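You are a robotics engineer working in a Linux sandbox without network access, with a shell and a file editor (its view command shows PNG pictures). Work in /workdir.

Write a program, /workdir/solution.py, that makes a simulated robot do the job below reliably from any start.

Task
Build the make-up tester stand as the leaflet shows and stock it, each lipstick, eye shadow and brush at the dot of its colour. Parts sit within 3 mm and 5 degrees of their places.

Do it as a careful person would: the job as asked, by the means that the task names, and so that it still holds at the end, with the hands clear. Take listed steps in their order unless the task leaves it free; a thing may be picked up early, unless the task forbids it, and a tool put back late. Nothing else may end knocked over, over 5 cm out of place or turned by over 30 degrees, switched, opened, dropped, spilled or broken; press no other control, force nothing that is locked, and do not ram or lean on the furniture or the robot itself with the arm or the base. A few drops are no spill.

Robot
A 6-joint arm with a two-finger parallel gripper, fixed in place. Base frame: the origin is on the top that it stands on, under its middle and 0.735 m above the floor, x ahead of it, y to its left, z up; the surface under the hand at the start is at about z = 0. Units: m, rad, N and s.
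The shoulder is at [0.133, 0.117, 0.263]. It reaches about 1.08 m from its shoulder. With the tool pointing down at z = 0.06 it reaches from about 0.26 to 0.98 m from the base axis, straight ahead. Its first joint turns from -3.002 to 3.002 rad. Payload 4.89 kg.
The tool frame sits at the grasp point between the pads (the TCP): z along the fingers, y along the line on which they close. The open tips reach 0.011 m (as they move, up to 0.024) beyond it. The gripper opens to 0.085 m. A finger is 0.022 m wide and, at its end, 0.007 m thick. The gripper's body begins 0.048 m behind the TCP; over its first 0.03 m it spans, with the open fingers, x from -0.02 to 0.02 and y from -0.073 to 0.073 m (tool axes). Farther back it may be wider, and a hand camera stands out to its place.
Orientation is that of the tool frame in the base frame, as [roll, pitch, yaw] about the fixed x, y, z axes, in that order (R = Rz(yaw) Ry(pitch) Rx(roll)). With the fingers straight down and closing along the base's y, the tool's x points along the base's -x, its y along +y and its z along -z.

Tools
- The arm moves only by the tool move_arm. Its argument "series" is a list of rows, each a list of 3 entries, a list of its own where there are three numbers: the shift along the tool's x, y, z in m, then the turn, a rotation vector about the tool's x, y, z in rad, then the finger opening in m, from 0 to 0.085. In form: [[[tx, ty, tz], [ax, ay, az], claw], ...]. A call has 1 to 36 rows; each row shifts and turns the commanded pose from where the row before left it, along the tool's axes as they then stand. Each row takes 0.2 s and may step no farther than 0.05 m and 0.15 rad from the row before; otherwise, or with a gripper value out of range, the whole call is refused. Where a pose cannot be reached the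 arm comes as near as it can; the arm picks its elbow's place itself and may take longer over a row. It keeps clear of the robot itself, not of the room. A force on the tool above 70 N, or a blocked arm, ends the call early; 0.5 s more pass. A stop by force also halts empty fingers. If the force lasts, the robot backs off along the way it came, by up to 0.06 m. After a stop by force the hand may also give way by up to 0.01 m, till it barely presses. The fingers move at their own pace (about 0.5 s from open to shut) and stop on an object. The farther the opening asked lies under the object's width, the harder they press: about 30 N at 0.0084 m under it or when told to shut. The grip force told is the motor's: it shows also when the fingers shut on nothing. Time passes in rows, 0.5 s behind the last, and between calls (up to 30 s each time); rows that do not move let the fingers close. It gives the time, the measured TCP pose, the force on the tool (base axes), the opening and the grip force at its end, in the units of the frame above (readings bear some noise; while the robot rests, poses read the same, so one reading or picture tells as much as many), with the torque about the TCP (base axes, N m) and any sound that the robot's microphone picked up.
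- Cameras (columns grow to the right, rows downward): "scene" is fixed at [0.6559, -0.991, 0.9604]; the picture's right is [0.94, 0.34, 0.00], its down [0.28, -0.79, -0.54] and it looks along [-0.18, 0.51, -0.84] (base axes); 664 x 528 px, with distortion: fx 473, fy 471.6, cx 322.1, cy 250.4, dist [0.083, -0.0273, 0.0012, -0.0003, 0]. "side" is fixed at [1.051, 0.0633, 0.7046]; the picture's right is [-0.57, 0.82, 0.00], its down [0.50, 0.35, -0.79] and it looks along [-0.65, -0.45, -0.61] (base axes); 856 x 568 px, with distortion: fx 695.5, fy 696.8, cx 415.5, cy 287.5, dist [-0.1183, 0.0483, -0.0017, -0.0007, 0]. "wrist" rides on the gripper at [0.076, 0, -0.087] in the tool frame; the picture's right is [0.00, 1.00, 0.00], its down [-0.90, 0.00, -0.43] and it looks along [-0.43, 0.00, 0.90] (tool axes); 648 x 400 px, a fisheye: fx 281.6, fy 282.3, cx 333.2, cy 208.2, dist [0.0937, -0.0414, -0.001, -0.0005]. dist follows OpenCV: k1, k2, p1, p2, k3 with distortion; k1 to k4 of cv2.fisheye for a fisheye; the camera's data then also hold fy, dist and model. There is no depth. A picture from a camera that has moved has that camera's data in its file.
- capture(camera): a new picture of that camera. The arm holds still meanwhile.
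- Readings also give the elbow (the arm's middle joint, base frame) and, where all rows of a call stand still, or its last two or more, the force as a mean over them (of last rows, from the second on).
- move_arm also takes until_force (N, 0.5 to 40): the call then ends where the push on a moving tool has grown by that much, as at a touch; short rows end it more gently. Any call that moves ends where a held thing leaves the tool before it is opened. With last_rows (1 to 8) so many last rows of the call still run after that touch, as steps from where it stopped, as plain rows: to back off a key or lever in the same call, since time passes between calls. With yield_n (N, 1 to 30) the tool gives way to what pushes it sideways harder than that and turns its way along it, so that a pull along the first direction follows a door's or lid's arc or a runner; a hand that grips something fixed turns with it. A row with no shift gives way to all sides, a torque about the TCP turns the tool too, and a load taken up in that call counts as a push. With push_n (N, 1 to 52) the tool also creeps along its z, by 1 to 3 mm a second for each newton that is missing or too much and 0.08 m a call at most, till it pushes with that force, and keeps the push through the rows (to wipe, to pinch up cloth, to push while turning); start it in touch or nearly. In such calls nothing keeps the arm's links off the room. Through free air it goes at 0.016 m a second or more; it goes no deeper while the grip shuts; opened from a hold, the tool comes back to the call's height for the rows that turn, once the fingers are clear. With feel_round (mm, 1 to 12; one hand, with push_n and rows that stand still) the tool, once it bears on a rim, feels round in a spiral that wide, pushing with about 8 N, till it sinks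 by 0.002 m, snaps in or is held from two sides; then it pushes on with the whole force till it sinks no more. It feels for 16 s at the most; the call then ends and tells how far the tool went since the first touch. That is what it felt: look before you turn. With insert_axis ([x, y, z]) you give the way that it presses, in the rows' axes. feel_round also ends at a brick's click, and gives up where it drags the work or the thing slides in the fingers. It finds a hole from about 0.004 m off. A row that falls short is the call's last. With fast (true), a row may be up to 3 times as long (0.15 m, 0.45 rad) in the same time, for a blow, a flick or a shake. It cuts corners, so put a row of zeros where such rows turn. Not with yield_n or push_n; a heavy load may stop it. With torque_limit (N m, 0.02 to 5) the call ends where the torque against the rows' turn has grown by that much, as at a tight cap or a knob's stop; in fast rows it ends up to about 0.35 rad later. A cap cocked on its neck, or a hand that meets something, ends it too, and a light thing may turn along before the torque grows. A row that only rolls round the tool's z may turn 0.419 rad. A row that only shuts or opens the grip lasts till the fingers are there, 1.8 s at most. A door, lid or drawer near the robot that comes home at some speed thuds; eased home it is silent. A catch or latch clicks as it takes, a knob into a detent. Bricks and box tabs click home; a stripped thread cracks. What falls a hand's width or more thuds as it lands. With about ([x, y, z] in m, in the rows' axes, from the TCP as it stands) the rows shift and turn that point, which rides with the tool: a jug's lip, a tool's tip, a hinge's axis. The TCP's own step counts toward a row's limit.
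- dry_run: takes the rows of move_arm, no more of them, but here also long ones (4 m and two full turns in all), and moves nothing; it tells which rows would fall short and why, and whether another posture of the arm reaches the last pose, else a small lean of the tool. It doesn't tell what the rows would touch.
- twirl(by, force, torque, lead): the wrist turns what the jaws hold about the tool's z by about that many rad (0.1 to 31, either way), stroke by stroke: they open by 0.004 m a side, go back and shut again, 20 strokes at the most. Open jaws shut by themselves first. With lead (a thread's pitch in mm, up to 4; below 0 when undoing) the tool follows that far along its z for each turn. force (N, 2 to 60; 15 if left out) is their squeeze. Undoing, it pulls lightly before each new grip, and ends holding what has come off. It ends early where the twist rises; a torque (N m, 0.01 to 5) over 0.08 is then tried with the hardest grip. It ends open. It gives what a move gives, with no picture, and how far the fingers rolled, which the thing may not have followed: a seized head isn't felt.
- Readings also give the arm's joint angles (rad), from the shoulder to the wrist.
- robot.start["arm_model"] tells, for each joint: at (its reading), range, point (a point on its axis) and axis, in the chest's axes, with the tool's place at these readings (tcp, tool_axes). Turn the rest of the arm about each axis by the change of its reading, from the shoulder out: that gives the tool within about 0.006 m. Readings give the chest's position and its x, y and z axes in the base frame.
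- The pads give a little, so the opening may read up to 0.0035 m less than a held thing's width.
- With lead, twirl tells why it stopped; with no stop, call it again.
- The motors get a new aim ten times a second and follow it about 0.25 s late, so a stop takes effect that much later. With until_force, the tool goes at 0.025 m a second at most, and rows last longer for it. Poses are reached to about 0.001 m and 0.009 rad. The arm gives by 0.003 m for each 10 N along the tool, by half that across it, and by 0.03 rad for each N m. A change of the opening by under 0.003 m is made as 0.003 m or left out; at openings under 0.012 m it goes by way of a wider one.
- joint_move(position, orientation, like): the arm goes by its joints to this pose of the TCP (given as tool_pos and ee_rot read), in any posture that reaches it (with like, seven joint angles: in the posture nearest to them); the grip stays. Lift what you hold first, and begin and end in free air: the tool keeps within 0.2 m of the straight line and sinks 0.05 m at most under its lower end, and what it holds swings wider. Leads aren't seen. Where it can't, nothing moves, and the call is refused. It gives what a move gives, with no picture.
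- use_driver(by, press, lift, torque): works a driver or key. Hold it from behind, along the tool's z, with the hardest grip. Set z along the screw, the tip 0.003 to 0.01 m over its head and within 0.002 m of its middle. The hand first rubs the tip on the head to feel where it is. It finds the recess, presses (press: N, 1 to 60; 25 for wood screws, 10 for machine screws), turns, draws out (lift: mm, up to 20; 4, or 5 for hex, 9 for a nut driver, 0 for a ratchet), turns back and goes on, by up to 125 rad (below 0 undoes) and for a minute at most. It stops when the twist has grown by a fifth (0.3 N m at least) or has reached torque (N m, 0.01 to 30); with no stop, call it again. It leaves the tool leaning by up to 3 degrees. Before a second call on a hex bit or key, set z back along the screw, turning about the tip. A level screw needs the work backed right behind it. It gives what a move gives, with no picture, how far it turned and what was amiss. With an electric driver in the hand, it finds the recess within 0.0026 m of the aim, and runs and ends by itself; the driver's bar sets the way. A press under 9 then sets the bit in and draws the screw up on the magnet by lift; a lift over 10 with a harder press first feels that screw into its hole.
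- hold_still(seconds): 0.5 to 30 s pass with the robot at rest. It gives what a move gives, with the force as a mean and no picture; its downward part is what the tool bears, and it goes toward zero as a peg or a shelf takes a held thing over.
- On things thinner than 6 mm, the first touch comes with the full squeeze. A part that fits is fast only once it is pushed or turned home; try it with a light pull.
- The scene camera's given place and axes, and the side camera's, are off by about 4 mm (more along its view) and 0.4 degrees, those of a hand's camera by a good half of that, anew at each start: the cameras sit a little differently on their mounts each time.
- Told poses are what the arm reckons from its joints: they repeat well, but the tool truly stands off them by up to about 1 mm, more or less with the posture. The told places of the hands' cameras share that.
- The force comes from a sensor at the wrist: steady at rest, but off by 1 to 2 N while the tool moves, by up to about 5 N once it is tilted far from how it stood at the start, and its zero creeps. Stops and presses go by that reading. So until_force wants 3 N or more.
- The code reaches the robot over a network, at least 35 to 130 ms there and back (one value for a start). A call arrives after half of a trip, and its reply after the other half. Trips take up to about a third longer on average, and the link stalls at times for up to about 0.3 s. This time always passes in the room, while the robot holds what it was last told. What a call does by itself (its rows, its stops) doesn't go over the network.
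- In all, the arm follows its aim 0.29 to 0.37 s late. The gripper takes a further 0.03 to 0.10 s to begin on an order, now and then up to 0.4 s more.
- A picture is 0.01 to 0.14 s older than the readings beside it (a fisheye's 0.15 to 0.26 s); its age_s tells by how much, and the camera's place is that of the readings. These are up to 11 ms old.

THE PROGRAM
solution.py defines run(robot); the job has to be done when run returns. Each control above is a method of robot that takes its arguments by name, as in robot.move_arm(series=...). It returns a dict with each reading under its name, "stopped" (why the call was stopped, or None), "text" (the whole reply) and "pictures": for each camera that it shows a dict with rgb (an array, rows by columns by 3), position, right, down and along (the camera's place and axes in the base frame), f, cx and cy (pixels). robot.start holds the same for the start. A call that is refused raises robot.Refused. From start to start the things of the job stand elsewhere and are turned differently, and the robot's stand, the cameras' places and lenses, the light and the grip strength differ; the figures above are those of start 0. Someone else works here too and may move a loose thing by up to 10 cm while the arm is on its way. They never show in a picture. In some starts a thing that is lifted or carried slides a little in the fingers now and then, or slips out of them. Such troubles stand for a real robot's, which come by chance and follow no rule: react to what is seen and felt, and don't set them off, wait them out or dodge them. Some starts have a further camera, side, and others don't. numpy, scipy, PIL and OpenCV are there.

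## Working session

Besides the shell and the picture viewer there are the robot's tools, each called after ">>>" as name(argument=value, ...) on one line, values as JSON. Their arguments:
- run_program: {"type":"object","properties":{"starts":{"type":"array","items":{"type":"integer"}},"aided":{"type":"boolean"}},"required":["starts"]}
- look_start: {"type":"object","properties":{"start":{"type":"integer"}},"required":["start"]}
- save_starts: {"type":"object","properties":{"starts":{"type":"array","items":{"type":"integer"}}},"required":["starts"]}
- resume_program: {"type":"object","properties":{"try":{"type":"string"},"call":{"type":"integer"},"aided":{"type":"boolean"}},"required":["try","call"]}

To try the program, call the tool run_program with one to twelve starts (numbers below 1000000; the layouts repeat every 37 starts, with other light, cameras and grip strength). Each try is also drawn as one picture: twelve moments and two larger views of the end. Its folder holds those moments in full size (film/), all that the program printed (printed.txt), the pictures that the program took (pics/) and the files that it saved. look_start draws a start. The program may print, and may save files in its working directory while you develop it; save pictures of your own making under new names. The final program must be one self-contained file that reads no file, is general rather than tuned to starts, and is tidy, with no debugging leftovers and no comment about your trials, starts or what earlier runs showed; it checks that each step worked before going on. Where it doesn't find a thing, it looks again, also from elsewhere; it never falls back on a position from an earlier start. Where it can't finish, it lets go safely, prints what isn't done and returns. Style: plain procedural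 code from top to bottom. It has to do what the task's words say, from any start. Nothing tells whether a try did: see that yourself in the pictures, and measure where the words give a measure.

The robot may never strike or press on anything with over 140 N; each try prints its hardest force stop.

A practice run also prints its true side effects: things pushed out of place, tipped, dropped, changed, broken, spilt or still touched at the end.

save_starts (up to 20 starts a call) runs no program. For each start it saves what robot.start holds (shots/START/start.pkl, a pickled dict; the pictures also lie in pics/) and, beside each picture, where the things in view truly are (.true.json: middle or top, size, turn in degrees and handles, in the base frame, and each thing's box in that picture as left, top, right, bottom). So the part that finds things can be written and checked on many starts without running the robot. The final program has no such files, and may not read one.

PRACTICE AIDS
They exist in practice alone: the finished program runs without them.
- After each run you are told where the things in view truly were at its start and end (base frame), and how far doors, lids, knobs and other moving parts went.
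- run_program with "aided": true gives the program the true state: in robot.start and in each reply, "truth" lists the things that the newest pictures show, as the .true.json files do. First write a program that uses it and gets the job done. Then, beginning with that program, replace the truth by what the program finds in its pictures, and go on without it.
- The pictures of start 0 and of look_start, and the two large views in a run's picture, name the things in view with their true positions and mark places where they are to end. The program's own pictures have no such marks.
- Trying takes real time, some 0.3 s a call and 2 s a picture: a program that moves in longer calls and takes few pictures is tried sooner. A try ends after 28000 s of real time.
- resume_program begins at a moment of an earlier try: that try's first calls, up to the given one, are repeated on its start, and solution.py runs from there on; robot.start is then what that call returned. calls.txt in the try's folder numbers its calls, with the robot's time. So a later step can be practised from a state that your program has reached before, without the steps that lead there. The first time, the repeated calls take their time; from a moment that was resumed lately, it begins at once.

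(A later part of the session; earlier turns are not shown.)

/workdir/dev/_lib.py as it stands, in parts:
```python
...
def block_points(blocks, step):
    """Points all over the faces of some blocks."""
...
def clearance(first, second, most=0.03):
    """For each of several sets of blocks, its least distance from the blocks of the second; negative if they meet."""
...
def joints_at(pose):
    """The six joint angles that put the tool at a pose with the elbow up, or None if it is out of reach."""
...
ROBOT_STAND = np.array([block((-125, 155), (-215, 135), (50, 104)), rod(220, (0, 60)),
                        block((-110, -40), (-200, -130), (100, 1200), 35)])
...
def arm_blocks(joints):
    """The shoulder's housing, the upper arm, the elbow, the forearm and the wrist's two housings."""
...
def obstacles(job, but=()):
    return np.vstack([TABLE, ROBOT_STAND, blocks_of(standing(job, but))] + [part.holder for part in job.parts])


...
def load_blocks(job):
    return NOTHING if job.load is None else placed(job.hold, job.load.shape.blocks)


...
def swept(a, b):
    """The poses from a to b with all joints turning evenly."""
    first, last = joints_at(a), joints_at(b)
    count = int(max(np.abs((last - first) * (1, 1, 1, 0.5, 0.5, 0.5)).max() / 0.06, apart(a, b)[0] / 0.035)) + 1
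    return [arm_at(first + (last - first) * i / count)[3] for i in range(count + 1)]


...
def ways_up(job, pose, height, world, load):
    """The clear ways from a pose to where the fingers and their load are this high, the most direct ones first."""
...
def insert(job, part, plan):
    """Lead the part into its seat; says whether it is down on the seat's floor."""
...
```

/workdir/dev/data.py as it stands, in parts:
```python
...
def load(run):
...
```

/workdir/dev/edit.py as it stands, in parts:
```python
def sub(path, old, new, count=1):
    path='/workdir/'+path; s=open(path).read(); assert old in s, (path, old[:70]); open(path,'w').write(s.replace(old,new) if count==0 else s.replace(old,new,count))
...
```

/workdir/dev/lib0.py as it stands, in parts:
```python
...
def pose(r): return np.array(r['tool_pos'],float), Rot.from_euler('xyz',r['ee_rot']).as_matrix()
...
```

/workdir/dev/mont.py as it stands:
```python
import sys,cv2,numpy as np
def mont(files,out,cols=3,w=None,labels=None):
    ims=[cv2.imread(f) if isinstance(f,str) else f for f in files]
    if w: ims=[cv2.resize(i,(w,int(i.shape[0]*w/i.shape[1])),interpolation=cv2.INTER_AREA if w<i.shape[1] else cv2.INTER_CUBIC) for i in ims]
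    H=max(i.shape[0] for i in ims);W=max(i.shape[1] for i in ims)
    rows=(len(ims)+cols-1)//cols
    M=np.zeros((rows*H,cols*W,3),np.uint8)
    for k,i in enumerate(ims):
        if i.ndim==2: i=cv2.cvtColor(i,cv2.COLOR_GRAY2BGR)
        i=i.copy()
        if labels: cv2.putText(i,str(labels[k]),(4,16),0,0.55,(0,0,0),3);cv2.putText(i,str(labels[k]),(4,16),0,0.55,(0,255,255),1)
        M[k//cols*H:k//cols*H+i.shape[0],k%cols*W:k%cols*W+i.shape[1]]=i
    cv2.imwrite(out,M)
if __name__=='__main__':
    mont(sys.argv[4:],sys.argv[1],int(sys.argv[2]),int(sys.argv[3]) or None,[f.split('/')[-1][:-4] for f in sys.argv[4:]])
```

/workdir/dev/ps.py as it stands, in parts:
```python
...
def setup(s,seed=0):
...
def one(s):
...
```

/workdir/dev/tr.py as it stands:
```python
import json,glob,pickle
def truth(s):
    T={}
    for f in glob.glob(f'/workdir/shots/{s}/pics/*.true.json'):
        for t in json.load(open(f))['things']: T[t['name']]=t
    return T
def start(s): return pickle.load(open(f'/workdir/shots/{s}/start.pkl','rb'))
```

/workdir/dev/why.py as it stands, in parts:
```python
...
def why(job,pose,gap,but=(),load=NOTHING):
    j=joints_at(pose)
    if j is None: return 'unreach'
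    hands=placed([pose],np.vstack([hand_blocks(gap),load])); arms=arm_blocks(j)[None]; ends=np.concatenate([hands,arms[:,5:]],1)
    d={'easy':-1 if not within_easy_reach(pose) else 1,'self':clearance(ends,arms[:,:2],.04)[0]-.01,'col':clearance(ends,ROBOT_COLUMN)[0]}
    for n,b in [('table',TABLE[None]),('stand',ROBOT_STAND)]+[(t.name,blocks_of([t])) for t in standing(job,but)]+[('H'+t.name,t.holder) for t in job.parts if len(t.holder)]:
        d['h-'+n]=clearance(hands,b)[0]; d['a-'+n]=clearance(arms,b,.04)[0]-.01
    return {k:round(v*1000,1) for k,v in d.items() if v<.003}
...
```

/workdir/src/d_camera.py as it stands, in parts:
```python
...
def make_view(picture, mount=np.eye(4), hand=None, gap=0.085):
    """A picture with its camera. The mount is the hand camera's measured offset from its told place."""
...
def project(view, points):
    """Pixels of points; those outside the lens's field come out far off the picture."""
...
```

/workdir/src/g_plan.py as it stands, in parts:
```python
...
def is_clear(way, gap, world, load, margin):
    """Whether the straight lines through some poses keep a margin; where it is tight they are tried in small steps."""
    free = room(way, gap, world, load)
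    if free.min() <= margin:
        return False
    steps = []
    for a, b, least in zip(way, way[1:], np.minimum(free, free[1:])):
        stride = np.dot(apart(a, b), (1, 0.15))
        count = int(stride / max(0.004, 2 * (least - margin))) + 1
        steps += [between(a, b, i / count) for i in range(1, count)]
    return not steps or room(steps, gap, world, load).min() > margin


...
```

```bash
cd /workdir; cat src/j_work.py src/k_leaflet.py src/y_start.py src/z_run.py; cat dev/ps.py dev/build.sh dev/exp4.py dev/hooks.py dev/edit.py
```

```text
# ------------------------------------------------------------------ taking a part

def seat_of(job, part):
    """Where a part belongs, given how the things that are to hold it stand."""
    pose = job.base.pose @ part.seat
    if part.kind == "lipstick":
        holes = carried(job.riser.pose, np.outer(RISER_HOLES, X * MM))
        pose[:2, 3] = holes[length(holes - pose[:3, 3]).argmin(), :2]
    if part.kind in ("mirror", "header"):
        left, right = (carried(post.pose, Z * 0.13) for post in job.posts)
        pose = upright(*(left + right)[:2] / 2, pose[2, 3], np.arctan2(right[1] - left[1], right[0] - left[0]))
    return pose


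def depth_of(part):
    return GRIPS[part.kind][4] * MM


def holds(job, width):
    return job.reading["finger_gap"] > max(width - 0.0045, 0.0008) and job.reading["finger_gap"] < width + 0.0025


def side_view(job, pose, point):
    """A picture of a point with the hand turned as at a pose, but from another side than from there; or None."""
    ahead = length(point - carried(pose, job.camera[:3, 3]))
    world, load = obstacles(job), load_blocks(job)
    for back in (0.03, 0.06, 0.09, 0.13):
        places = [pose @ pose_of((x * (ahead + back), y * (ahead + back), -back))
                  for x, y in ((-0.3, 0.4), (-0.3, -0.4), (0, 0.5), (0, -0.5), (-0.5, 0))]
        for place, free in zip(places, room(places, job.gap, world, load)):
            if free > 0.012 and within_easy_reach(place) and travel(job, place):
                return snapshot(job)
    return view_from_above(job, point, 0.26)


def come_near(job, part):
    """Bring the open hand to just before a part and measure the part from there. Returns the plan, or None."""
    views = []
    for _ in range(4):
        plan = plan_carry(job, part, seat_of(job, part), depth_of(part))
        if plan is None:
            note("no plan")
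            part.pose = None
            return None
        start = backed(part.pose @ plan.tool, stand_off(part, np.eye(4), plan.tool))
        job.gap = plan.opening if views else max(plan.opening, 0.05)
        if views and not travel(job, start):
            note("no way")
            return None
        views = views[:1] + [snapshot(job) if views else side_view(job, start, middle_of(part))]
        expected = part.pose
        if views[-1] is None or not confirm(job, views[-1:], part) or len(views) > 1 and not confirm(job, views, part):
            part.pose = None
            return None
        check_neighbours(job, views[-1:], middle_of(part))
        if len(views) > 1 and length(middle_of(part) - middle_of(part, expected)) < 0.004:
            note("plan", part.name, plan.cost, np.degrees(angle_between(plan.tool[:3, 2], -Z)), plan.tool[:3, 3] * 1000, plan.opening, "at", part.pose[:3, 3] * 1000, part.pose[:2, 2])
            return plan
    return None


def take(job, part, plan):
    """Close in on a part, grip it and lift it clear; says whether it is in the hand."""
    grip, start = part.pose @ plan.tool, job.hand
    move(job, [backed(grip, stand_off(part, np.eye(4), plan.tool))])
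    unloaded = job.reading["wrist_force"][2]
    stop = move(job, [backed(grip, 0.004)], until_force=5) or move(job, [grip], until_force=5)
    if not stop:
        move(job, gap=plan.width - 0.009, rest=4)
    note("grip", stop, (inverse(grip) @ job.hand)[:3, 3] * 1000, job.reading["finger_gap"], job.reading["grasp_force"], job.reading["wrist_force"])
    if not stop and holds(job, plan.width):
        hold, grip = inverse(job.hand) @ part.pose, job.hand
        job.load, job.hold = part, shifted(hold, -Y * carried(hold, plan.tool[:3, 3])[1])
        move(job, [shifted(grip, Z * GRIPS[part.kind][3] * MM)], step=0.008, rest=3)
        note("lifted", job.reading["finger_gap"], job.reading["wrist_force"][2] - unloaded)
        if holds(job, plan.width) and unloaded - job.reading["wrist_force"][2] < 3.2:
            return True
        if holds(job, plan.width):
            move(job, [grip], until_force=10)
        else:
            start = shifted(job.hand, Z * 0.01)
        job.load = None
    move(job, gap=plan.opening, rest=3)
    move(job, [start], step=0.015)
    return False


# ------------------------------------------------------------------ setting a part in its place

def measure_hold(job, view):
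    """Measure how the part sits in the fingers; it may have slid down or turned between the pads."""
    part, across = job.load, job.hand[:3, 1]
    if part.kind == "mirror":
        return
    guess, pivot = job.hand @ job.hold, inverse(job.hold)[:3, 3]
    axes = np.array([unit(np.cross(across, Z)), across, Z]).T
    kept = fit_shape([view], part.shape, guess, [0.001, 0.001, 0.0001, 0.004, 0.004, 0.004], axes=axes, pivot=pivot)
    slid = fit_shape([view], part.shape, guess, [0.001, 0.001, 0.008, 0.004, 0.08, 0.004],
                     axes=axes, pivot=pivot, reaches=(24, 16, 10, 6, 4, 3, 2, 2))
    fit = slid if slid.share > kept.share + 0.12 and (slid.pose - guess)[2, 3] < 0.0025 else kept
    for f in (kept, slid):
        note("hold", (f.pose - guess)[:3, 3] @ axes * 1000, np.degrees(turn_of(f.pose[:3, :3] @ guess[:3, :3].T) @ axes), f.share, f.support)
    job.hold = inverse(job.hand) @ fit.pose


def measure_hosts(job, views, part):
    """Measure the base and whatever else is to hold a part; says whether the base is where it was."""
    hosts = [job.base] + {"lipstick": [job.riser], "mirror": job.posts, "header": job.posts}.get(part.kind, [])
    for host in hosts:
        screens = screens_for(job, host, views)
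        lean, shift = (0.02, 0.0005) if host.kind == "post" else (1e-4, 0.003)
        fit = fit_shape(views, host.shape, host.pose, [shift, shift, 1e-4, lean, lean, 0.015], screens,
                        reaches=(8, 5, 3, 2, 2))
        note("host", host.name, (fit.pose - host.pose)[:3, 3] * 1000, np.degrees(turn_of(fit.pose[:3, :3] @ host.pose[:3, :3].T)), fit.share, fit.support)
        if fit.share > 0.35:
            settle(job, host, fit.pose)
        elif host is job.base and (fit.share > 0 or part.kind != "lipstick"):
            return False
    return True


def find_base(job):
    for distance in (0.36, 0.45):
        if find_again(job, views_of(job, job.base.pose[:3, 3], distance), job.base, 0.15):
            return
    job.base.pose = None
    find_from_afar(job, job.base)


def held_over(job, seat, height):
    """The hand's pose at which the part in it is this high over a seat."""
    return shifted(seat, Z * height) @ inverse(job.hold)


def height_over(job, seat):
    return (job.hand @ job.hold)[2, 3] - seat[2, 3]


def aim(job, part, plan):
    """Carry the part over its seat and measure both from there; returns the seat, or None."""
    for _ in range(3):
        above = held_over(job, seat_of(job, part) @ plan.spin, depth_of(part) + 0.014)
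        views = []
        if part.kind in ("mirror", "header"):
            for side in (-1, 1):
                if travel(job, above @ pose_of((-0.09, side * 0.045, -0.05))):
                    views.append(snapshot(job))
        if not travel(job, above) or not holds(job, plan.width):
            return None
        view = snapshot(job)
        measure_hold(job, view)
        if measure_hosts(job, views or [view], part):
            return seat_of(job, part) @ plan.spin
        find_base(job)
    return None


def lower(job, seat, force):
    """Lower the part towards a seat until it bears; returns how far it is still above the seat."""
    stop = move(job, [held_over(job, seat, -0.008)], until_force=force)
    note("touch", force, bool(stop), (inverse(seat) @ job.hand @ job.hold)[:3, 3] * 1000, job.reading["wrist_force"], job.reading["ft_torque"])
    return height_over(job, seat)


def insert(job, part, plan):
    """Lead the part into its seat; says whether it is down on the seat's floor."""
    depth = depth_of(part)
    seat = aim(job, part, plan)
    for attempt in range(6):
        if seat is None or not holds(job, plan.width):
            return False
        for height in (0.009, 0.005)[attempt > 0:]:
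            move(job, [held_over(job, seat, depth + height)])
        note("over", (inverse(seat) @ job.hand @ job.hold)[:3, 3] * 1000)
        left = lower(job, seat, 4)
        if left > depth - 0.0025 and attempt % 2:
            stop = move(job, rest=3, push_n=10, feel_round=3, insert_axis=(-Z @ job.hand[:3, :3]).tolist())
            note("felt", stop[:60] if stop else None, (inverse(seat) @ job.hand @ job.hold)[:3, 3] * 1000)
            left = height_over(job, seat)
        if 0.0015 < left < depth - 0.0025:
            left = lower(job, shifted(job.hand @ job.hold, -Z * left), 12)
        if left < min(depth - 0.0025, max(0.008, depth / 4)) and holds(job, plan.width):
            return True
        move(job, [shifted(job.hand, Z * max(0.007, depth + 0.007 - left))], step=0.008)
        view = snapshot(job)
        measure_hold(job, view)
        seat = seat_of(job, part) @ plan.spin if measure_hosts(job, [view], part) else aim(job, part, plan)
    return False


def let_go(job, opening):
    """Open the fingers a little and draw them back from the part."""
    part = job.load
    settle(job, part, job.hand @ job.hold)
    away = stand_off(part, part.pose, job.hand)
    move(job, gap=opening, rest=4)
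    job.load = None
    move(job, [backed(job.hand, away)], step=0.012)


def put_back(job, opening):
    """Return the part in the hand to where it was taken from, or else set it down where it is."""
    origin = job.load.last
    if not travel(job, held_over(job, origin, GRIPS[job.load.kind][3] * MM + 0.005)):
        origin = shifted(job.hand @ job.hold, -Z * lowest(job, job.hand))
    lower(job, origin, 4)
    let_go(job, opening)


def note_drop(job):
    """The part has left the fingers: it is to be looked for under the hand."""
    part, job.load = job.load, None
    part.last, part.pose = job.hand @ job.hold, None
    note("DROP", part.name, part.last[:3, 3])
    move(job, [shifted(job.hand, Z * 0.02)])


def sits(job, views, part):
    """Whether the pictures show a part down in its seat; if so, its pose is noted."""
    seat, screens = seat_of(job, part), screens_for(job, part)
    if part.kind == "brush":  # Its glossy handle mirrors the base, so it is known by its ferrule and head.
        screens = np.vstack([screens, placed(seat, [rod(12, (0, 76))])])
    fit = fit_shape(views, part.shape, seat, [0.001, 0.001, 0.002, 0.01, 0.01, 0.01 if part.period else 1e-4], screens,
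                    reaches=(4, 3, 2, 2))
    off, proof = middle_of(part, fit.pose) - middle_of(part, seat), colour_proof(views, part, fit.pose, screens)
    note("sits?", part.name, off * 1000, np.degrees(apart(seat, fit.pose)[1]), proof, fit.share, fit.support)
    if fit.share + 0.25 * proof < 0.5 or fit.support < 0.08 or np.abs(off).max() > 0.0025 or apart(seat, fit.pose)[1] > 0.06:
        return False
    settle(job, part, seat)
    return True


def check_seat(job, part, views):
    """Look whether a part that was felt to be home sits in its seat; if it is seen elsewhere, it is no longer done."""
    for distance in (None, 0.22, 0.28):
        views = views_of(job, middle_of(part), distance) if distance else views
        if not measure_hosts(job, views, part):
            find_base(job)
        if sits(job, views, part):
            return True
    seat, part.done = seat_of(job, part), False
    if not confirm(job, views, part):
        part.pose = None
        look_over(job, seat[:3, 3])
    if part.pose is None or length(middle_of(part) - middle_of(part, seat)) < 0.0025 and is_upright(part.pose):
        note("trusted", part.name)
        part.done = True
        settle(job, part, seat)
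    return part.done


def put_in(job, part):
    """Do one step of the leaflet; says whether the part is seen in its place."""
    for _ in range(7):
        if part.pose is None:
            survey(job, [part])
        if part.pose is None:
            return False
        plan = come_near(job, part)
        if plan is None or not take(job, part, plan):
            continue
        if insert(job, part, plan):
            part.done = True
            let_go(job, plan.release)
            views = [snapshot(job), side_view(job, job.hand, middle_of(part))]
            if check_seat(job, part, [view for view in views if view is not None]):
                return True
        elif holds(job, plan.width):
            put_back(job, plan.opening)
        else:
            note_drop(job)
    return False


# ------------------------------------------------------------------ the leaflet

def in_shoulders_way(job, pose):
    sweep = np.array([arm_blocks([swing, 0, 1, 1, 1, 0])[:2] for swing in np.arange(-2.4, 1.1, 0.1)])
    return clearance(sweep, placed(pose, job.leaflet.shape.blocks)).min() < 0.02


def look_at_leaflet(job):
    """Measure the leaflet with the hand camera; returns the views."""
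    leaflet = job.leaflet
    for _ in range(3):
        views, last, leaflet.pose = views_of(job, carried(leaflet.pose, (0.1, 0, 0.12)), 0.4), leaflet.pose, None
        find_things(job, views, [leaflet], middle_of(leaflet, last), 0.3)
        if leaflet.pose is not None:
            return views
        find_from_afar(job, leaflet)
    return []


def slide_leaflet(job, choose_target):
    """Take the leaflet by its upper edge and move it, just off the table, to the pose that a function picks."""
    leaflet = job.leaflet
    for _ in range(4):
        views = look_at_leaflet(job)
        target = choose_target(job, views)
        if target is None or apart(target, leaflet.pose)[0] < 0.012:
            return
        plan = plan_carry(job, leaflet, target, 0)
        if plan is None:
            return
        grip, goal = leaflet.pose @ plan.tool, target @ plan.tool
        away, opening = stand_off(leaflet, leaflet.pose, grip), 0.03
        job.gap = opening
        if not travel(job, backed(grip, away)):
            return
        if not move(job, [grip], until_force=5):
            move(job, gap=0, rest=4)
            note("leaflet gap", job.reading["finger_gap"], job.reading["wrist_force"])
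            if job.reading["finger_gap"] > 0.0004:
                goal = shifted(job.hand, goal[:3, 3] - grip[:3, 3])
                stop = move(job, [shifted(job.hand, Z * 0.006), shifted(goal, Z * 0.006)], step=0.012)
                note("carried", stop, job.reading["wrist_force"], job.reading["finger_gap"])
                move(job, [shifted(job.hand, -Z * 0.006)], step=0.003)
                leaflet.pose = job.hand @ inverse(plan.tool)
        move(job, gap=opening, rest=3)
        move(job, [backed(job.hand, away)], step=0.02)


def place_aside(job, views):
    """The nearest free pose along the table at which the leaflet is out of the shoulder's sweep."""
    leaflet, pose = job.leaflet, job.leaflet.pose
    if not in_shoulders_way(job, shifted(pose, 0.01 * unit(pose[:3, 3] - SHOULDER) * (1, 1, 0))):
        return None
    along = pose[:3, 0] * np.sign(pose[:3, 0] @ (pose[:3, 3] - SHOULDER))
    back = unit(pose[:3, 1] * (1, 1, 0))
    small = [part for part in job.parts if part.kind in ("lipstick", "shadow") and part.pose is None]
    find_things(job, views[:1], small, pose[:3, 3] + 0.3 * along, 0.15)
    world, choices = np.vstack([ROBOT_STAND, blocks_of(standing(job, [leaflet]))]), []
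    for slant in (0.45, 0.8, 0.2):
        way = [shifted(pose, (along + slant * back) * d) for d in np.arange(0.02, 0.26, 0.01)]
        last = next((i for i, station in enumerate(way) if not in_shoulders_way(job, station)), len(way) - 1)
        choices.append((clearance(placed(way[:last + 1], leaflet.shape.blocks), world, 0.008).min(), way[last]))
    for part in small:
        part.pose = None
    return max(choices, key=lambda choice: choice[0])[1]


def place_back(job, _):
    """The free pose that is nearest to where the leaflet stood."""
    back = unit(job.leaflet_home[:3, 1] * (1, 1, 0))
    choices = [shifted(job.leaflet_home, back * d) for d in (0.012, 0.02, 0.03, 0.04)]
    free = clearance(placed(choices, job.leaflet.shape.blocks), blocks_of(standing(job, [job.leaflet])), 0.005)
    return choices[free.argmax()]


# ------------------------------------------------------------------ the job

def start_job(robot):
    job = SimpleNamespace(robot=robot, gap=OPEN, mount=np.eye(4), load=None, hold=None,
                          leaflet=make_leaflet(), base=make_base(), parts=make_parts(), leaflet_home=None)
    job.riser, job.posts = job.parts[0], [part for part in job.parts if part.kind == "post"]
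    job.things = [job.leaflet, job.base] + job.parts
    note_reading(job, robot.start)
    job.camera = inverse(job.hand) @ make_view(robot.start["pictures"]["wrist"]).told
    return job


def prepare(job):
    """Find the large things, make room for the arm, measure the camera and find the parts."""
    find_from_afar(job, job.leaflet)
    find_from_afar(job, job.base)
    if in_shoulders_way(job, job.leaflet.pose):
        job.leaflet_home = job.leaflet.pose
        slide_leaflet(job, place_aside)
        note("leaflet", job.leaflet_home[:3, 3], job.leaflet.pose[:3, 3])
    calibrate(job)
    survey(job, job.parts)


def build(job):
    """Put in the parts in the leaflet's order, then look over the whole stand and mend what is amiss."""
    for _ in range(3):
        for part in job.parts:
            note("=====", part.name)
            if not part.done and not put_in(job, part):
                raise RuntimeError(f"the {part.name} could not be put in its place")
        note("===== inspection")
        views = views_of(job, carried(job.base.pose, Z * 0.05), 0.33, 3)
        measure_hosts(job, views, job.riser)
        if all([sits(job, views, part) or check_seat(job, part, views) for part in job.parts]):
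            return


def tidy_up(job):
    """Set down what is still in the hand, return the leaflet and lift the hand clear."""
    if job.load is not None:
        put_back(job, job.reading["finger_gap"] + 0.012)
    if job.leaflet_home is not None:
        slide_leaflet(job, place_back)
    clear = raised(job.hand, max(0, 0.22 - lowest(job, job.hand)))
    if clear is not None:
        travel(job, clear)


def run(robot):
    job = start_job(robot)
    for steps in ((prepare, build), (tidy_up,)):
        try:
            for step in steps:
                step(job)
        except (RuntimeError, robot.Refused) as trouble:
            print("Stopped:", trouble)
    left = [part.name for part in job.parts if not part.done]
    print("Not done: " + ", ".join(left) if left else "The stand is built and stocked.")
# offline planning check on all layouts with true poses
from why import *
import multiprocessing as mp
def setup(s,seed=0):
    rng=np.random.default_rng(s*100+seed); job=start_job(Fake(s,L)); T=truth(s); c=lambda t:np.array(t.get('middle') or t.get('centre'))
    yaw=lambda t:np.radians(t.get('yaw',t.get('turn',0)))
    f=f'/tmp/leaf{s}.pkl'
    if not os.path.exists(f): find_from_afar(job,job.leaflet); pickle.dump(job.leaflet.pose,open(f,'wb'))
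    job.leaflet.pose=pickle.load(open(f,'rb'))
    b=T['tester stand base']; settle(job,job.base,upright(*c(b)[:2],0,yaw(b)))
    B=np.array([c(T[n+' brush']) for n in('eye','bronzer','blush')]); u=unit((B[2]-B[0])*(1,1,0)); ry=np.arctan2(u[1],u[0]); fr=upright(*B[1,:2],.004,ry)
    if in_shoulders_way(job,job.leaflet.pose):
        p=place_aside(job,[]); job.leaflet.pose=p if p is not None else job.leaflet.pose
    for t in job.parts:
        n={'riser':'lipstick riser'}.get(t.name,t.name)
        if n in T:
            m=c(T[n]); p=upright(*m[:2],max(0,m[2]-t.points[:,2].max()/2),yaw(T[n]) if t.period else 0)
            if t.kind=='lipstick' and m[2]<.02: p=upright(m[0]-.035,m[1],0,0)@t.rests[1]
        else: p=fr@upright(*np.array({'left post':(-105,0),'right post':(-155,0),'mirror':(-49.5,58),'header':(-54,-63)}[n])*MM,0)
        if seed: p=shifted(p,rng.normal(0,.001,3)*(1,1,.5))
        settle(job,t,p)
    return job
def step(job,t):
    plan=plan_carry(job,t,seat_of(job,t),depth_of(t))
    if plan is None: return 'NOPLAN'
    start=backed(t.pose@plan.tool,stand_off(t,np.eye(4),plan.tool)); job.gap=max(plan.opening,.05); msg=''
    if side_view(job,start,middle_of(t)) is None: msg+='noside '
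    job.gap=plan.opening
    if not travel(job,start): return 'NOWAY-take'
    g=t.pose@plan.tool; move(job,[g,shifted(g,Z*GRIPS[t.kind][3]*MM)],gap=plan.width-.009); job.load,job.hold=t,inverse(plan.tool)
    seat=seat_of(job,t)@plan.spin
    if not travel(job,held_over(job,seat,depth_of(t)+.03)) and not travel(job,held_over(job,seat,depth_of(t)+.014)): job.load=None; return 'NOWAY-put'
    move(job,[held_over(job,seat,0)]); t.done=True; let_go(job,plan.release)
    if side_view(job,job.hand,middle_of(t)) is None: msg+='noside2 '
    return msg+(f'{plan.cost:.1f}' if plan.cost>2 else '')
def one(s):
    t0=time.time(); L['snapshot']=lambda job:True; job=setup(s,int(os.environ.get('SEED',0))); out=[]
    P=job.parts[:-3]+[job.parts[-3:][int(i)] for i in os.environ.get('ORDER','210')]
    for t in P:
        if t.kind not in os.environ.get('KINDS',t.kind): r='skip'
        else:
            r=step(job,t)
            if r: out.append(t.name+':'+r)
        if not t.done: t.done=True; settle(job,t,seat_of(job,t)); job.hand=job.robot.H=hand_pose(job.robot.start)
    return s,round(time.time()-t0),out
if __name__=='__main__':
    for s,t,o in mp.Pool(2).imap(one,[int(a) for a in sys.argv[1:]] or range(37)):
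        if o: print(s,f'{t}s',*o,flush=True)
#!/bin/bash
# usage: dev/build.sh [experiment file]
cd /workdir; cat src/*.py dev/hooks.py $1 > solution.py; python3 -m pyflakes solution.py 2>/dev/null | grep -v redefinition | head; python3 -c "import ast;ast.parse(open('solution.py').read())"

_run = run
def run(robot):
    try: _run(robot)
    finally: save()


import pickle, time as _time
LOG = []
def _r(x):
    if isinstance(x, np.ndarray): return np.round(x, 4).tolist()
    if isinstance(x, (float, np.floating)): return round(float(x), 4)
    return x
JOB = [None]
NOTES = open('notes.txt', 'w')
def note(*a):
    print(f"{JOB[0].reading['t']:6.1f}" if JOB[0] else '', *[_r(x) for x in a], file=NOTES, flush=True)
_snapshot, _start_job, _move = snapshot, start_job, move
def snapshot(job):
    v = _snapshot(job); import sys
    LOG.append(dict(tag=sys._getframe(1).f_code.co_name + '<' + sys._getframe(2).f_code.co_name, hand=job.hand, gap=v.gap, t=job.reading['t'], load=job.load and job.load.name, hold=job.hold,
                    poses={t.name: t.pose for t in job.things}, done=[t.name for t in job.parts if t.done], holders={t.name: t.holder for t in job.parts}))
    v.number = len(LOG) - 1; LOG[-1]['truth'] = T = TRUTH[0]
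    if T and job.load is not None:
        t = [x for x in (T.values() if isinstance(T, dict) else T) if isinstance(x, dict) and x.get('name') in (job.load.name, 'lipstick ' + job.load.name)] or ([T[n] for n in (job.load.name, 'lipstick ' + job.load.name) if n in T] if isinstance(T, dict) else [])
        if t: note('TRUE-hold', (np.array(t[0]['centre']) - carried(job.hand @ job.hold, (job.load.points.min(0) + job.load.points.max(0)) / 2)) * 1000 @ np.array([unit(np.cross(job.hand[:3, 1], Z)), job.hand[:3, 1], Z]).T, {k: v for k, v in t[0].items() if k in ('tilt', 'lean', 'up', 'tilt_deg')})
    return v
TRUTH = [None]
class Spy:
    def __init__(s, r): s.r = r
    def __getattr__(s, k): return getattr(s.r, k)
    def capture(s, **k):
        x = s.r.capture(**k); TRUTH[0] = x.get('truth'); return x
def start_job(robot):
    robot = Spy(robot)
    JOB[0] = _start_job(robot); return JOB[0]
def move(job, poses=(), *a, **k):
    stop = _move(job, poses, *a, **k)
    if stop and 'until_force' not in k and 'push_n' not in k: note('STOPPED', stop)
    elif len(poses) and not stop and 'push_n' not in k and apart(job.hand, poses[-1])[0] > 0.003: note('SHORT', apart(job.hand, poses[-1]), job.reading['joint angles'], job.reading['text'][:200].replace('\n', ' '))
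    return stop
def save():
    job = JOB[0]
    pickle.dump(dict(log=LOG, mount=job.mount, poses={t.name: t.pose for t in job.things}), open('log.pkl', 'wb'))
def sub(path, old, new, count=1):
    path='/workdir/'+path; s=open(path).read(); assert old in s, (path, old[:70]); open(path,'w').write(s.replace(old,new) if count==0 else s.replace(old,new,count))
def cut(path, a, b, new=''):
    path='/workdir/'+path; s=open(path).read(); i=s.index(a); j=s.index(b,i) if b else len(s); open(path,'w').write(s[:i]+new+s[j:])
```

```bash
cd /workdir; python3 - <<'E'
import sys; sys.path.insert(0,'dev')
from edit import *
sub('src/g_plan.py','np.minimum(free, free[1:])','np.minimum(free[:-1], free[1:])')
E
cat dev/why.py dev/fake.py dev/data.py; cd dev; time OMP_NUM_THREADS=1 timeout 560 python3 ps.py 1 6 15 16 2 5
```

```text
from data import *
def why(job,pose,gap,but=(),load=NOTHING):
    j=joints_at(pose)
    if j is None: return 'unreach'
    hands=placed([pose],np.vstack([hand_blocks(gap),load])); arms=arm_blocks(j)[None]; ends=np.concatenate([hands,arms[:,5:]],1)
    d={'easy':-1 if not within_easy_reach(pose) else 1,'self':clearance(ends,arms[:,:2],.04)[0]-.01,'col':clearance(ends,ROBOT_COLUMN)[0]}
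    for n,b in [('table',TABLE[None]),('stand',ROBOT_STAND)]+[(t.name,blocks_of([t])) for t in standing(job,but)]+[('H'+t.name,t.holder) for t in job.parts if len(t.holder)]:
        d['h-'+n]=clearance(hands,b)[0]; d['a-'+n]=clearance(arms,b,.04)[0]-.01
    return {k:round(v*1000,1) for k,v in d.items() if v<.003}
def state(run,name,i=-1):
    job,D,V=load(run); e=D['log'][i]
    for t in job.things: t.pose=e['poses'][t.name]; t.last=t.pose; t.done=t.name in e['done'] and t.name!=name
    for t in job.parts: t.holder=e['holders'][t.name]
    job.hand=e['hand']; t=[x for x in job.things if x.name==name][0]
    if t.pose is None: t.pose=[x['poses'][name] for x in D['log'] if x['poses'][name] is not None][-1]
    return job,t
if __name__=='__main__':
    job,t=state(sys.argv[1],sys.argv[2],int(sys.argv[3])); seen=set()
    for cost,tool,w in grips(t):
        tilt=round(np.degrees(np.arctan2(tool[0,2],-tool[2,2])))
        if tilt in seen or not 0<=tilt<=45: continue
        seen.add(tilt)
        for nm,p in(('take',t.pose),('put',seat_of(job,t))): print(tilt,nm,[why(job,p@l@tool,w+.006,[t]) for l in likenesses(t)])
# kinematic stand-in for smoke tests: wrist pictures are warped from the scene picture onto the table plane
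from dbg import *
import time
class Fake:
    class Refused(Exception): pass
    def __init__(s,n,L):
        s.L=L; s.start=start(n); s.H=L['hand_pose'](s.start); s.t=0; s.gap=0.085
        s.cam=L['inverse'](s.H)@L['make_view'](s.start['pictures']['wrist']).told; s.scene=L['make_view'](s.start['pictures']['scene'])
    def move_arm(s,series,**k):
        from scipy.spatial.transform import Rotation as R
        assert 1<=len(series)<=36
        for a,b,g in series:
            assert np.linalg.norm(a)<=0.05 and np.linalg.norm(b)<=0.15
            s.H=s.H@s.L['pose_of'](a,s.L['turn'](b)); s.t+=0.2; s.gap=max(g,0.002)
        return dict(t=s.t,tool_pos=s.H[:3,3].tolist(),ee_rot=R.from_matrix(s.H[:3,:3]).as_euler('xyz').tolist(),stopped=None,finger_gap=s.gap,wrist_force=[0,0,0],text='')
    def capture(s,camera):
        p=dict(s.start['pictures'][camera])
        if camera=='wrist':
            C=s.H@s.cam; p.update(position=C[:3,3],right=C[:3,0],down=C[:3,1],along=C[:3,2]); v=s.L['make_view'](p)
            h,w=v.image.shape[:2]; px=np.stack(np.meshgrid(np.arange(w),np.arange(h)),-1).reshape(-1,2)
            r=s.L['rays'](v,px); P=C[:3,3]+r*((0.02-C[2,3])/np.minimum(r[:,2:],-1e-3))
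            p['rgb']=s.L['sample'](s.scene.image,s.L['project'](s.scene,P)).reshape(h,w,3)
        return {'pictures':{camera:p}}
if __name__=='__main__':
    os.chdir('/tmp'); L={'__name__':'x'}; exec(compile(open('/workdir/solution.py').read(),'/workdir/solution.py','exec'),L)
    os.chdir('/tmp'); t0=time.time(); L['run'](Fake(int(sys.argv[1]),L)); print('cpu',time.time()-t0)
from dbg import *
import time,re
L=lib(); globals().update({k:v for k,v in L.items() if not k.startswith('__')})
def nt(*a): print(*[np.round(x,3) if isinstance(x,(np.ndarray,float,np.floating)) else x for x in a])
L['note']=lambda *a:None
from fake import Fake
S8=[0,1,7,12,4,3,9,24,33,5,15]
def load(run):
    s=int(run.split('start')[1]); D=pickle.load(open(f'/workdir/runs/{run}/log.pkl','rb'))
    P=sorted(glob.glob(f'/workdir/runs/{run}/pics/*_wrist.png'))[1:]
    job=start_job(Fake(s%37,L)); job.mount=D['mount']
    job.leaflet.pose=D['poses']['leaflet']; job.base.pose=D['poses']['base']
    assert len(P)==len(D['log']),(len(P),len(D['log']))
    class Lazy(dict):
        def __missing__(s,i):
            e=D['log'][i]; s[i]=make_view(picture(P[i]),job.mount,e['hand'],e['gap']); s[i].file=P[i]; return s[i]
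    return job,D,Lazy()
def visits(run):
    job,D,V=load(run)
    N=[l for l in open(f'/workdir/runs/{run}/notes.txt') if ' visit ' in l]
    ts=[float(l.split()[0]) for l in N]+[1e9]; pl=[np.array(eval(l.split('visit')[1])) for l in N]
    return job,[(p,[V[i] for i,e in enumerate(D['log']) if a<e['t']<=b+0.05 and e['t']>a+0.1]) for p,a,b in zip(pl,ts,ts[1:])]
def tpose(T,name):
    n={'riser':'lipstick riser'}.get(name,name)
    if n not in T: return None
    t=T[n]; m=t.get('middle') or t.get('centre'); return np.array(m),t
if __name__=='__main__': print(list(truth(0).values())[1])
1 10s pink lipstick:3.3
6 18s mirror:4.2
16 14s bronzer brush:2.6 blush brush:NOPLAN
2 11s bronzer brush:2.6
5 9s bronzer brush:2.1
real	0m52.107s
user	1m34.802s
sys	0m0.479s
```

```bash
cd /workdir/dev; time OMP_NUM_THREADS=1 timeout 570 python3 ps.py
```

```text
1 10s pink lipstick:3.3
2 11s bronzer brush:2.6
5 9s bronzer brush:2.1
6 18s mirror:4.2
11 9s bronzer brush:2.2
14 11s bronzer brush:2.3
16 14s bronzer brush:2.6 blush brush:NOPLAN
17 11s bronzer brush:2.0
18 10s bronzer brush:2.0
21 10s bronzer brush:2.1
22 13s bronzer brush:3.4 blush brush:NOPLAN
24 11s brown lipstick:NOPLAN
real	9m30.007s
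user	0m0.347s
sys	0m0.023s
```

```bash
cd /workdir/dev; pkill -f ps.py; (OMP_NUM_THREADS=1 timeout 500 python3 ps.py 25 26 27 28 29 30 31 32 33 34 35 36 > /tmp/ps1.txt 2>&1 &) ; sleep 150; cat /tmp/ps1.txt; pgrep -f ps.py | wc -l
```

```text
4
```

```bash
cd /workdir/dev; pkill -f ps.py; cat > /tmp/h.py <<'E'
import sys,faulthandler; sys.path.insert(0,'/workdir/dev')
faulthandler.dump_traceback_later(40,exit=True)
from ps import *
print(one(25))
E
OMP_NUM_THREADS=1 python3 /tmp/h.py 2>&1 | tail -20; top -bn1 | head -12
```

```text
Timeout (0:00:40)!
Thread 0x00007f24c2728780 (most recent call first):
top - 07:12:16 up  9:45,  0 users,  load average: 1.51, 1.75, 1.19
Tasks: 81 total, 1 running, 80 sleep, 0 d-sleep, 0 stopped, 0 zombie
%Cpu(s):  0.0 us,  2.4 sy,  0.0 ni, 97.6 id,  0.0 wa,  0.0 hi,  0.0 si,  0.0 st 
MiB Mem :   3984.7 total,   3486.8 free,    361.5 used,    368.5 buff/cache     
MiB Swap:      0.0 total,      0.0 free,      0.0 used.   3623.2 avail Mem 

  PID USER      PR  NI    VIRT    RES    SHR S  %CPU  %MEM     TIME+ COMMAND
    1 root      10 -10   66208  13736  10044 S   0.0   0.3   1:33.39 process_a+
    2 root      20   0       0      0      0 S   0.0   0.0   0:00.00 kthreadd
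    3 root      20   0       0      0      0 S   0.0   0.0   0:00.00 pool_work+
    4 root       0 -20       0      0      0 I   0.0   0.0   0:00.00 kworker/R+
    5 root       0 -20       0      0      0 I   0.0   0.0   0:00.00 kworker/R+
```

```bash
cd /workdir/dev; cat > /tmp/h.py <<'E'
import sys,signal; sys.path.insert(0,'/workdir/dev')
def h(*a): raise TimeoutError()
signal.signal(signal.SIGALRM,h); signal.alarm(30)
from ps import *
print(one(25))
E
OMP_NUM_THREADS=1 python3 /tmp/h.py 2>&1 | grep -A1 File | grep -v '^--' | cut -c1-150 | tail -30; cat dbg.py
```

```text
  File "/tmp/h.py", line 5, in <module>
    print(one(25))
  File "/workdir/dev/ps.py", line 42, in one
    r=step(job,t)
  File "/workdir/dev/ps.py", line 27, in step
    if side_view(job,start,middle_of(t)) is None: msg+='noside '
  File "/workdir/dev/_lib.py", line 1416, in side_view
    return view_from_above(job, point, 0.26)
  File "/workdir/dev/_lib.py", line 1034, in view_from_above
    if travel(job, poses[i]):
  File "/workdir/dev/_lib.py", line 1004, in travel
    way = route(job, job.hand, goal)
  File "/workdir/dev/_lib.py", line 995, in route
    across = swept(up[1], down[1])
  File "/workdir/dev/_lib.py", line 950, in swept
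    return [arm_at(first + (last - first) * i / count)[3] for i in range(count + 1)]
  File "/workdir/dev/_lib.py", line 680, in arm_at
    upper = pose_of(SHOULDER, turn(Z * swing) @ turn(Y * lift))
  File "/workdir/dev/_lib.py", line 25, in turn
    return cv2.Rodrigues(np.array(vector, float))[0]
  File "/tmp/h.py", line 2, in h
    def h(*a): raise TimeoutError()
import json, glob, os, sys, pickle
import numpy as np, cv2
sys.path.insert(0,'/workdir/dev')
from mont import mont
from tr import truth, start
def lib(*parts):
    src=''.join(open(f).read() for f in sorted(glob.glob('/workdir/src/*.py')) if not parts or os.path.basename(f)[0] in parts)
    g={'__name__':'lib'}; exec(compile(src,'/workdir/dev/_lib.py','exec'),g); open('/workdir/dev/_lib.py','w').write(src); return g
def draw(L,view,items,scale=2,crop=None,hand=False,screens=np.empty((0,16))):
    im=cv2.resize(np.clip(view.image[...,::-1],0,255).astype(np.uint8),None,fx=scale,fy=scale,interpolation=cv2.INTER_CUBIC)
    allp=[]
    for shape,pose in items:
        m=L['match_edges'](view,shape,pose,screens,2); e=L['edge_errors'](m,pose)
        px=L['project'](view,L['carried'](pose,m.places)); allp.append(px)
        for p,ee,w in zip(px,e,m.weights):
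            cv2.circle(im,tuple(np.round(((p+.5)*scale-.5)*8).astype(int)),8,(0,255,0) if abs(ee)<0.8 and w>0.3 else (0,0,255),-1,cv2.LINE_AA,3)
    if hand:
        pts=L['block_points'](L['hand_blocks'](view.gap)[:-3],0.003)
        for p in L['project'](view,L['carried'](view.hand,pts)):
            if p[0]>0: im[min(max(int(p[1]*scale),0),im.shape[0]-1),min(int(p[0]*scale),im.shape[1]-1)]=(255,255,0)
    if crop:
        P=np.vstack(allp); c=(P.min(0)+P.max(0))/2 if len(P) else view.middle
        w,h=crop; x=int(np.clip(c[0]*scale-w/2,0,im.shape[1]-w)); y=int(np.clip(c[1]*scale-h/2,0,im.shape[0]-h)); im=im[y:y+h,x:x+w]
    return im
def pics(run):
    return sorted(glob.glob(f'/workdir/runs/{run}/pics/*_wrist.png'))[1:]
def picture(f):
    p=json.load(open(f[:-4]+'.json')); p['rgb']=cv2.imread(f)[...,::-1].copy(); return p
```

```bash
cd /workdir/dev; cat > /tmp/h.py <<'E'
import sys,signal; sys.path.insert(0,'/workdir/dev')
from ps import *
_route=L['route']
def route2(job,a,b):
    t0=time.time(); r=_route(job,a,b)
    if r is None:
        print('NOWAY',round(time.time()-t0,1),'load',job.load and job.load.name,a[:3,3].round(3),b[:3,3].round(3),np.round(joints_at(a),2),np.round(joints_at(b),2))
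        print('start',why(job,a,job.gap),'goal',why(job,b,job.gap)); W=obstacles(job)
        for h in (0.16,0.37):
            u=list(islice(ways_up(job,a,h,W,load_blocks(job)),4)); d=list(islice(ways_up(job,b,h,W,load_blocks(job)),4)); print(h,len(u),len(d))
            if u and d: print([w for w in [why(job,p,job.gap,load=load_blocks(job)) for p in swept(u[0][1],d[0][1])] if w][:8])
        print([t.name for t in job.parts if t.done][-1:]); sys.exit()
    return r
L['route']=route2
print(one(int(sys.argv[1])))
E
OMP_NUM_THREADS=1 python3 /tmp/h.py 25 2>&1 | cut -c1-700
```

```text
NOWAY 3.2 load None [ 0.014 -0.454  0.271] [ 0.351 -0.89   0.18 ] [-1.97 -0.03  2.07  2.03  1.57 -1.97] [-1.38  1.13  0.59  1.96  1.65  0.29]
start {'a-stand': np.float64(-32.6), 'h-leaflet': np.float64(-0.4)} goal {}
0.16 4 4
[{'a-stand': np.float64(-32.6), 'h-leaflet': np.float64(-0.4)}, {'a-stand': np.float64(-27.7), 'h-leaflet': np.float64(-1.1)}, {'a-stand': np.float64(-23.0), 'h-leaflet': np.float64(-4.1)}, {'a-stand': np.float64(-18.2), 'h-leaflet': np.float64(-0.3)}, {'a-stand': np.float64(-13.5), 'h-leaflet': np.float64(2.8)}, {'a-stand': np.float64(-8.9)}, {'a-stand': np.float64(-4.8)}, {'a-stand': np.float64(-11.0)}]
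0.37 4 4
[{'a-stand': np.float64(-32.6)}, {'a-stand': np.float64(-27.2)}, {'a-stand': np.float64(-21.8)}, {'a-stand': np.float64(-16.6)}, {'a-stand': np.float64(-11.3)}, {'a-stand': np.float64(-6.1)}, {'a-stand': np.float64(-1.0)}, {'a-stand': np.float64(1.9)}]
[]
```

```bash
cd /workdir/dev; cat > /tmp/h2.py <<'E'
import sys; sys.path.insert(0,'/workdir/dev')
from ps import *
for s in range(37):
    job=setup(s); print(s,job.hand[:3,3].round(2),round(joints_at(job.hand)[0],2),job.base.pose[:2,3].round(2),why(job,job.hand,.085))
E
OMP_NUM_THREADS=1 python3 /tmp/h2.py; ls /workdir/shots/25/pics; cat mont.py | head -20
```

```text
0 [ 0.47 -0.1   0.28] -0.56 [ 0.41 -0.46] {}
1 [ 0.57 -0.11  0.34] -0.47 [ 0.44 -0.45] {}
2 [ 0.39 -0.39  0.26] -1.13 [ 0.37 -0.48] {}
3 [0.56 0.28 0.31] 0.28 [0.56 0.07] {}
4 [ 0.15 -0.56  0.29] -1.64 [ 0.39 -0.51] {}
5 [ 0.13 -0.44  0.35] -1.73 [ 0.49 -0.39] {}
6 [0.76 0.19 0.16] 0.08 [ 0.53 -0.02] {}
7 [ 0.54 -0.11  0.25] -0.51 [ 0.4  -0.44] {}
8 [ 0.36 -0.43  0.25] -1.22 [ 0.28 -0.5 ] {}
9 [0.76 0.18 0.15] 0.06 [ 0.55 -0.04] {}
10 [0.49 0.16 0.24] 0.07 [0.57 0.07] {}
11 [0.61 0.01 0.34] -0.22 [0.59 0.04] {}
12 [ 0.43 -0.29  0.24] -0.95 [ 0.42 -0.44] {}
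13 [ 0.45 -0.05  0.34] -0.47 [ 0.44 -0.36] {}
14 [ 0.54 -0.31  0.35] -0.8 [ 0.38 -0.45] {}
15 [ 0.56 -0.14  0.26] -0.53 [ 0.44 -0.4 ] {}
16 [ 0.11 -0.46  0.35] -1.75 [ 0.38 -0.46] {}
17 [0.76 0.18 0.15] 0.07 [ 0.54 -0.04] {}
18 [0.33 0.28 0.32] 0.46 [ 0.53 -0.03] {'a-stand': np.float64(-8.2)}
19 [0.33 0.37 0.33] 0.65 [ 0.56 -0.07] {}
20 [0.46 0.45 0.29] 0.62 [ 0.54 -0.01] {}
21 [0.61 0.24 0.35] 0.19 [0.6  0.04] {}
22 [ 0.39 -0.26  0.27] -0.99 [ 0.41 -0.46] {}
23 [ 0.4  -0.32  0.27] -1.04 [ 0.36 -0.46] {}
24 [0.76 0.18 0.16] 0.07 [ 0.54 -0.03] {}
25 [ 0.01 -0.45  0.27] -1.97 [ 0.42 -0.5 ] {'a-stand': np.float64(-32.6), 'h-leaflet': np.float64(-1.5)}
26 [ 0.54 -0.21  0.28] -0.67 [ 0.42 -0.43] {}
27 [0.49 0.38 0.29] 0.48 [0.64 0.03] {}
28 [0.76 0.18 0.16] 0.07 [ 0.52 -0.05] {}
29 [0.61 0.24 0.35] 0.19 [0.59 0.05] {}
30 [0.76 0.19 0.16] 0.08 [ 0.55 -0.05] {}
31 [ 0.33 -0.51  0.29] -1.31 [ 0.34 -0.44] {}
32 [ 0.32 -0.49  0.31] -1.32 [ 0.37 -0.43] {}
33 [0.49 0.32 0.27] 0.38 [ 0.5 -0. ] {}
34 [0.76 0.2  0.16] 0.1 [0.5 0. ] {}
35 [ 0.05 -0.47  0.3 ] -1.89 [ 0.39 -0.47] {'a-stand': np.float64(-16.6)}
36 [0.53 0.44 0.35] 0.54 [ 0.55 -0.05] {}
000_scene.json
000_scene.png
000_scene.true.json
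000_side.json
000_side.png
000_side.true.json
000_wrist.json
000_wrist.png
000_wrist.true.json
import sys,cv2,numpy as np
def mont(files,out,cols=3,w=None,labels=None):
    ims=[cv2.imread(f) if isinstance(f,str) else f for f in files]
    if w: ims=[cv2.resize(i,(w,int(i.shape[0]*w/i.shape[1])),interpolation=cv2.INTER_AREA if w<i.shape[1] else cv2.INTER_CUBIC) for i in ims]
    H=max(i.shape[0] for i in ims);W=max(i.shape[1] for i in ims)
    rows=(len(ims)+cols-1)//cols
    M=np.zeros((rows*H,cols*W,3),np.uint8)
    for k,i in enumerate(ims):
        if i.ndim==2: i=cv2.cvtColor(i,cv2.COLOR_GRAY2BGR)
        i=i.copy()
        if labels: cv2.putText(i,str(labels[k]),(4,16),0,0.55,(0,0,0),3);cv2.putText(i,str(labels[k]),(4,16),0,0.55,(0,255,255),1)
        M[k//cols*H:k//cols*H+i.shape[0],k%cols*W:k%cols*W+i.shape[1]]=i
    cv2.imwrite(out,M)
if __name__=='__main__':
    mont(sys.argv[4:],sys.argv[1],int(sys.argv[2]),int(sys.argv[3]) or None,[f.split('/')[-1][:-4] for f in sys.argv[4:]])
```

```bash
cd /workdir/dev; cat > /tmp/h3.py <<'E'
import sys; sys.path.insert(0,'/workdir/dev')
from ps import *
ims=[]
for s in (25,35,18,16):
    job=setup(s); v=make_view(job.robot.start['pictures']['scene']); im=cv2.resize(np.uint8(np.clip(v.image[...,::-1],0,255)),None,fx=2,fy=2,interpolation=cv2.INTER_CUBIC)
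    j=joints_at(job.hand); print(s,j.round(2),job.robot.start['joint angles'],[round(clearance(arm_blocks(j)[None,i:i+1],ROBOT_STAND[k:k+1])[0]*1000) for i in range(6) for k in range(3)])
    for B,c in((ROBOT_STAND,(0,255,255)),(arm_blocks(j),(255,255,0))):
        for b in B:
            px=project(v,block_points([b],0.01)); px=px[px[:,0]>-999]
            if len(px)>2: cv2.polylines(im,[cv2.convexHull(np.int32(px*2))],True,c,1)
    c=np.int32(project(v,np.array([0,-.1,.35]))*2); x=np.clip(c[0]-350,0,im.shape[1]-700); y=np.clip(c[1]-300,0,im.shape[0]-600)
    ims.append(im[y:y+600,x:x+700])
mont(ims,'/workdir/v/a.png',2)
E
OMP_NUM_THREADS=1 python3 /tmp/h3.py
```

```text
25 [-1.97 -0.03  2.07  2.03  1.57 -1.97] [-1.969, -0.035, 0.0, 2.066, 2.032, 1.571, -1.969] [30, 30, 30, 30, 30, 30, 30, 30, 30, 30, 30, -23, 30, 30, 30, 30, 30, 30]
35 [-1.89 -0.03  1.98  1.95  1.57 -1.89] [-1.888, -0.033, 0.0, 1.979, 1.946, 1.569, -1.89] [30, 30, 30, 30, 30, 30, 30, 30, 30, 30, 30, -7, 30, 30, 30, 30, 30, 30]
18 [ 0.46 -0.26  2.13  1.87  1.57  0.46] [0.456, -0.257, 0.0, 2.128, 1.869, 1.571, 0.456] [30, 30, 30, 30, 30, 30, 30, 30, 2, 30, 30, 30, 30, 30, 30, 30, 30, 30]
16 [-1.75 -0.08  1.91  1.83  1.57 -1.75] [-1.752, -0.082, 0.0, 1.908, 1.826, 1.571, -1.752] [30, 30, 30, 30, 30, 30, 30, 30, 30, 30, 30, 20, 30, 30, 30, 30, 30, 30]
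```

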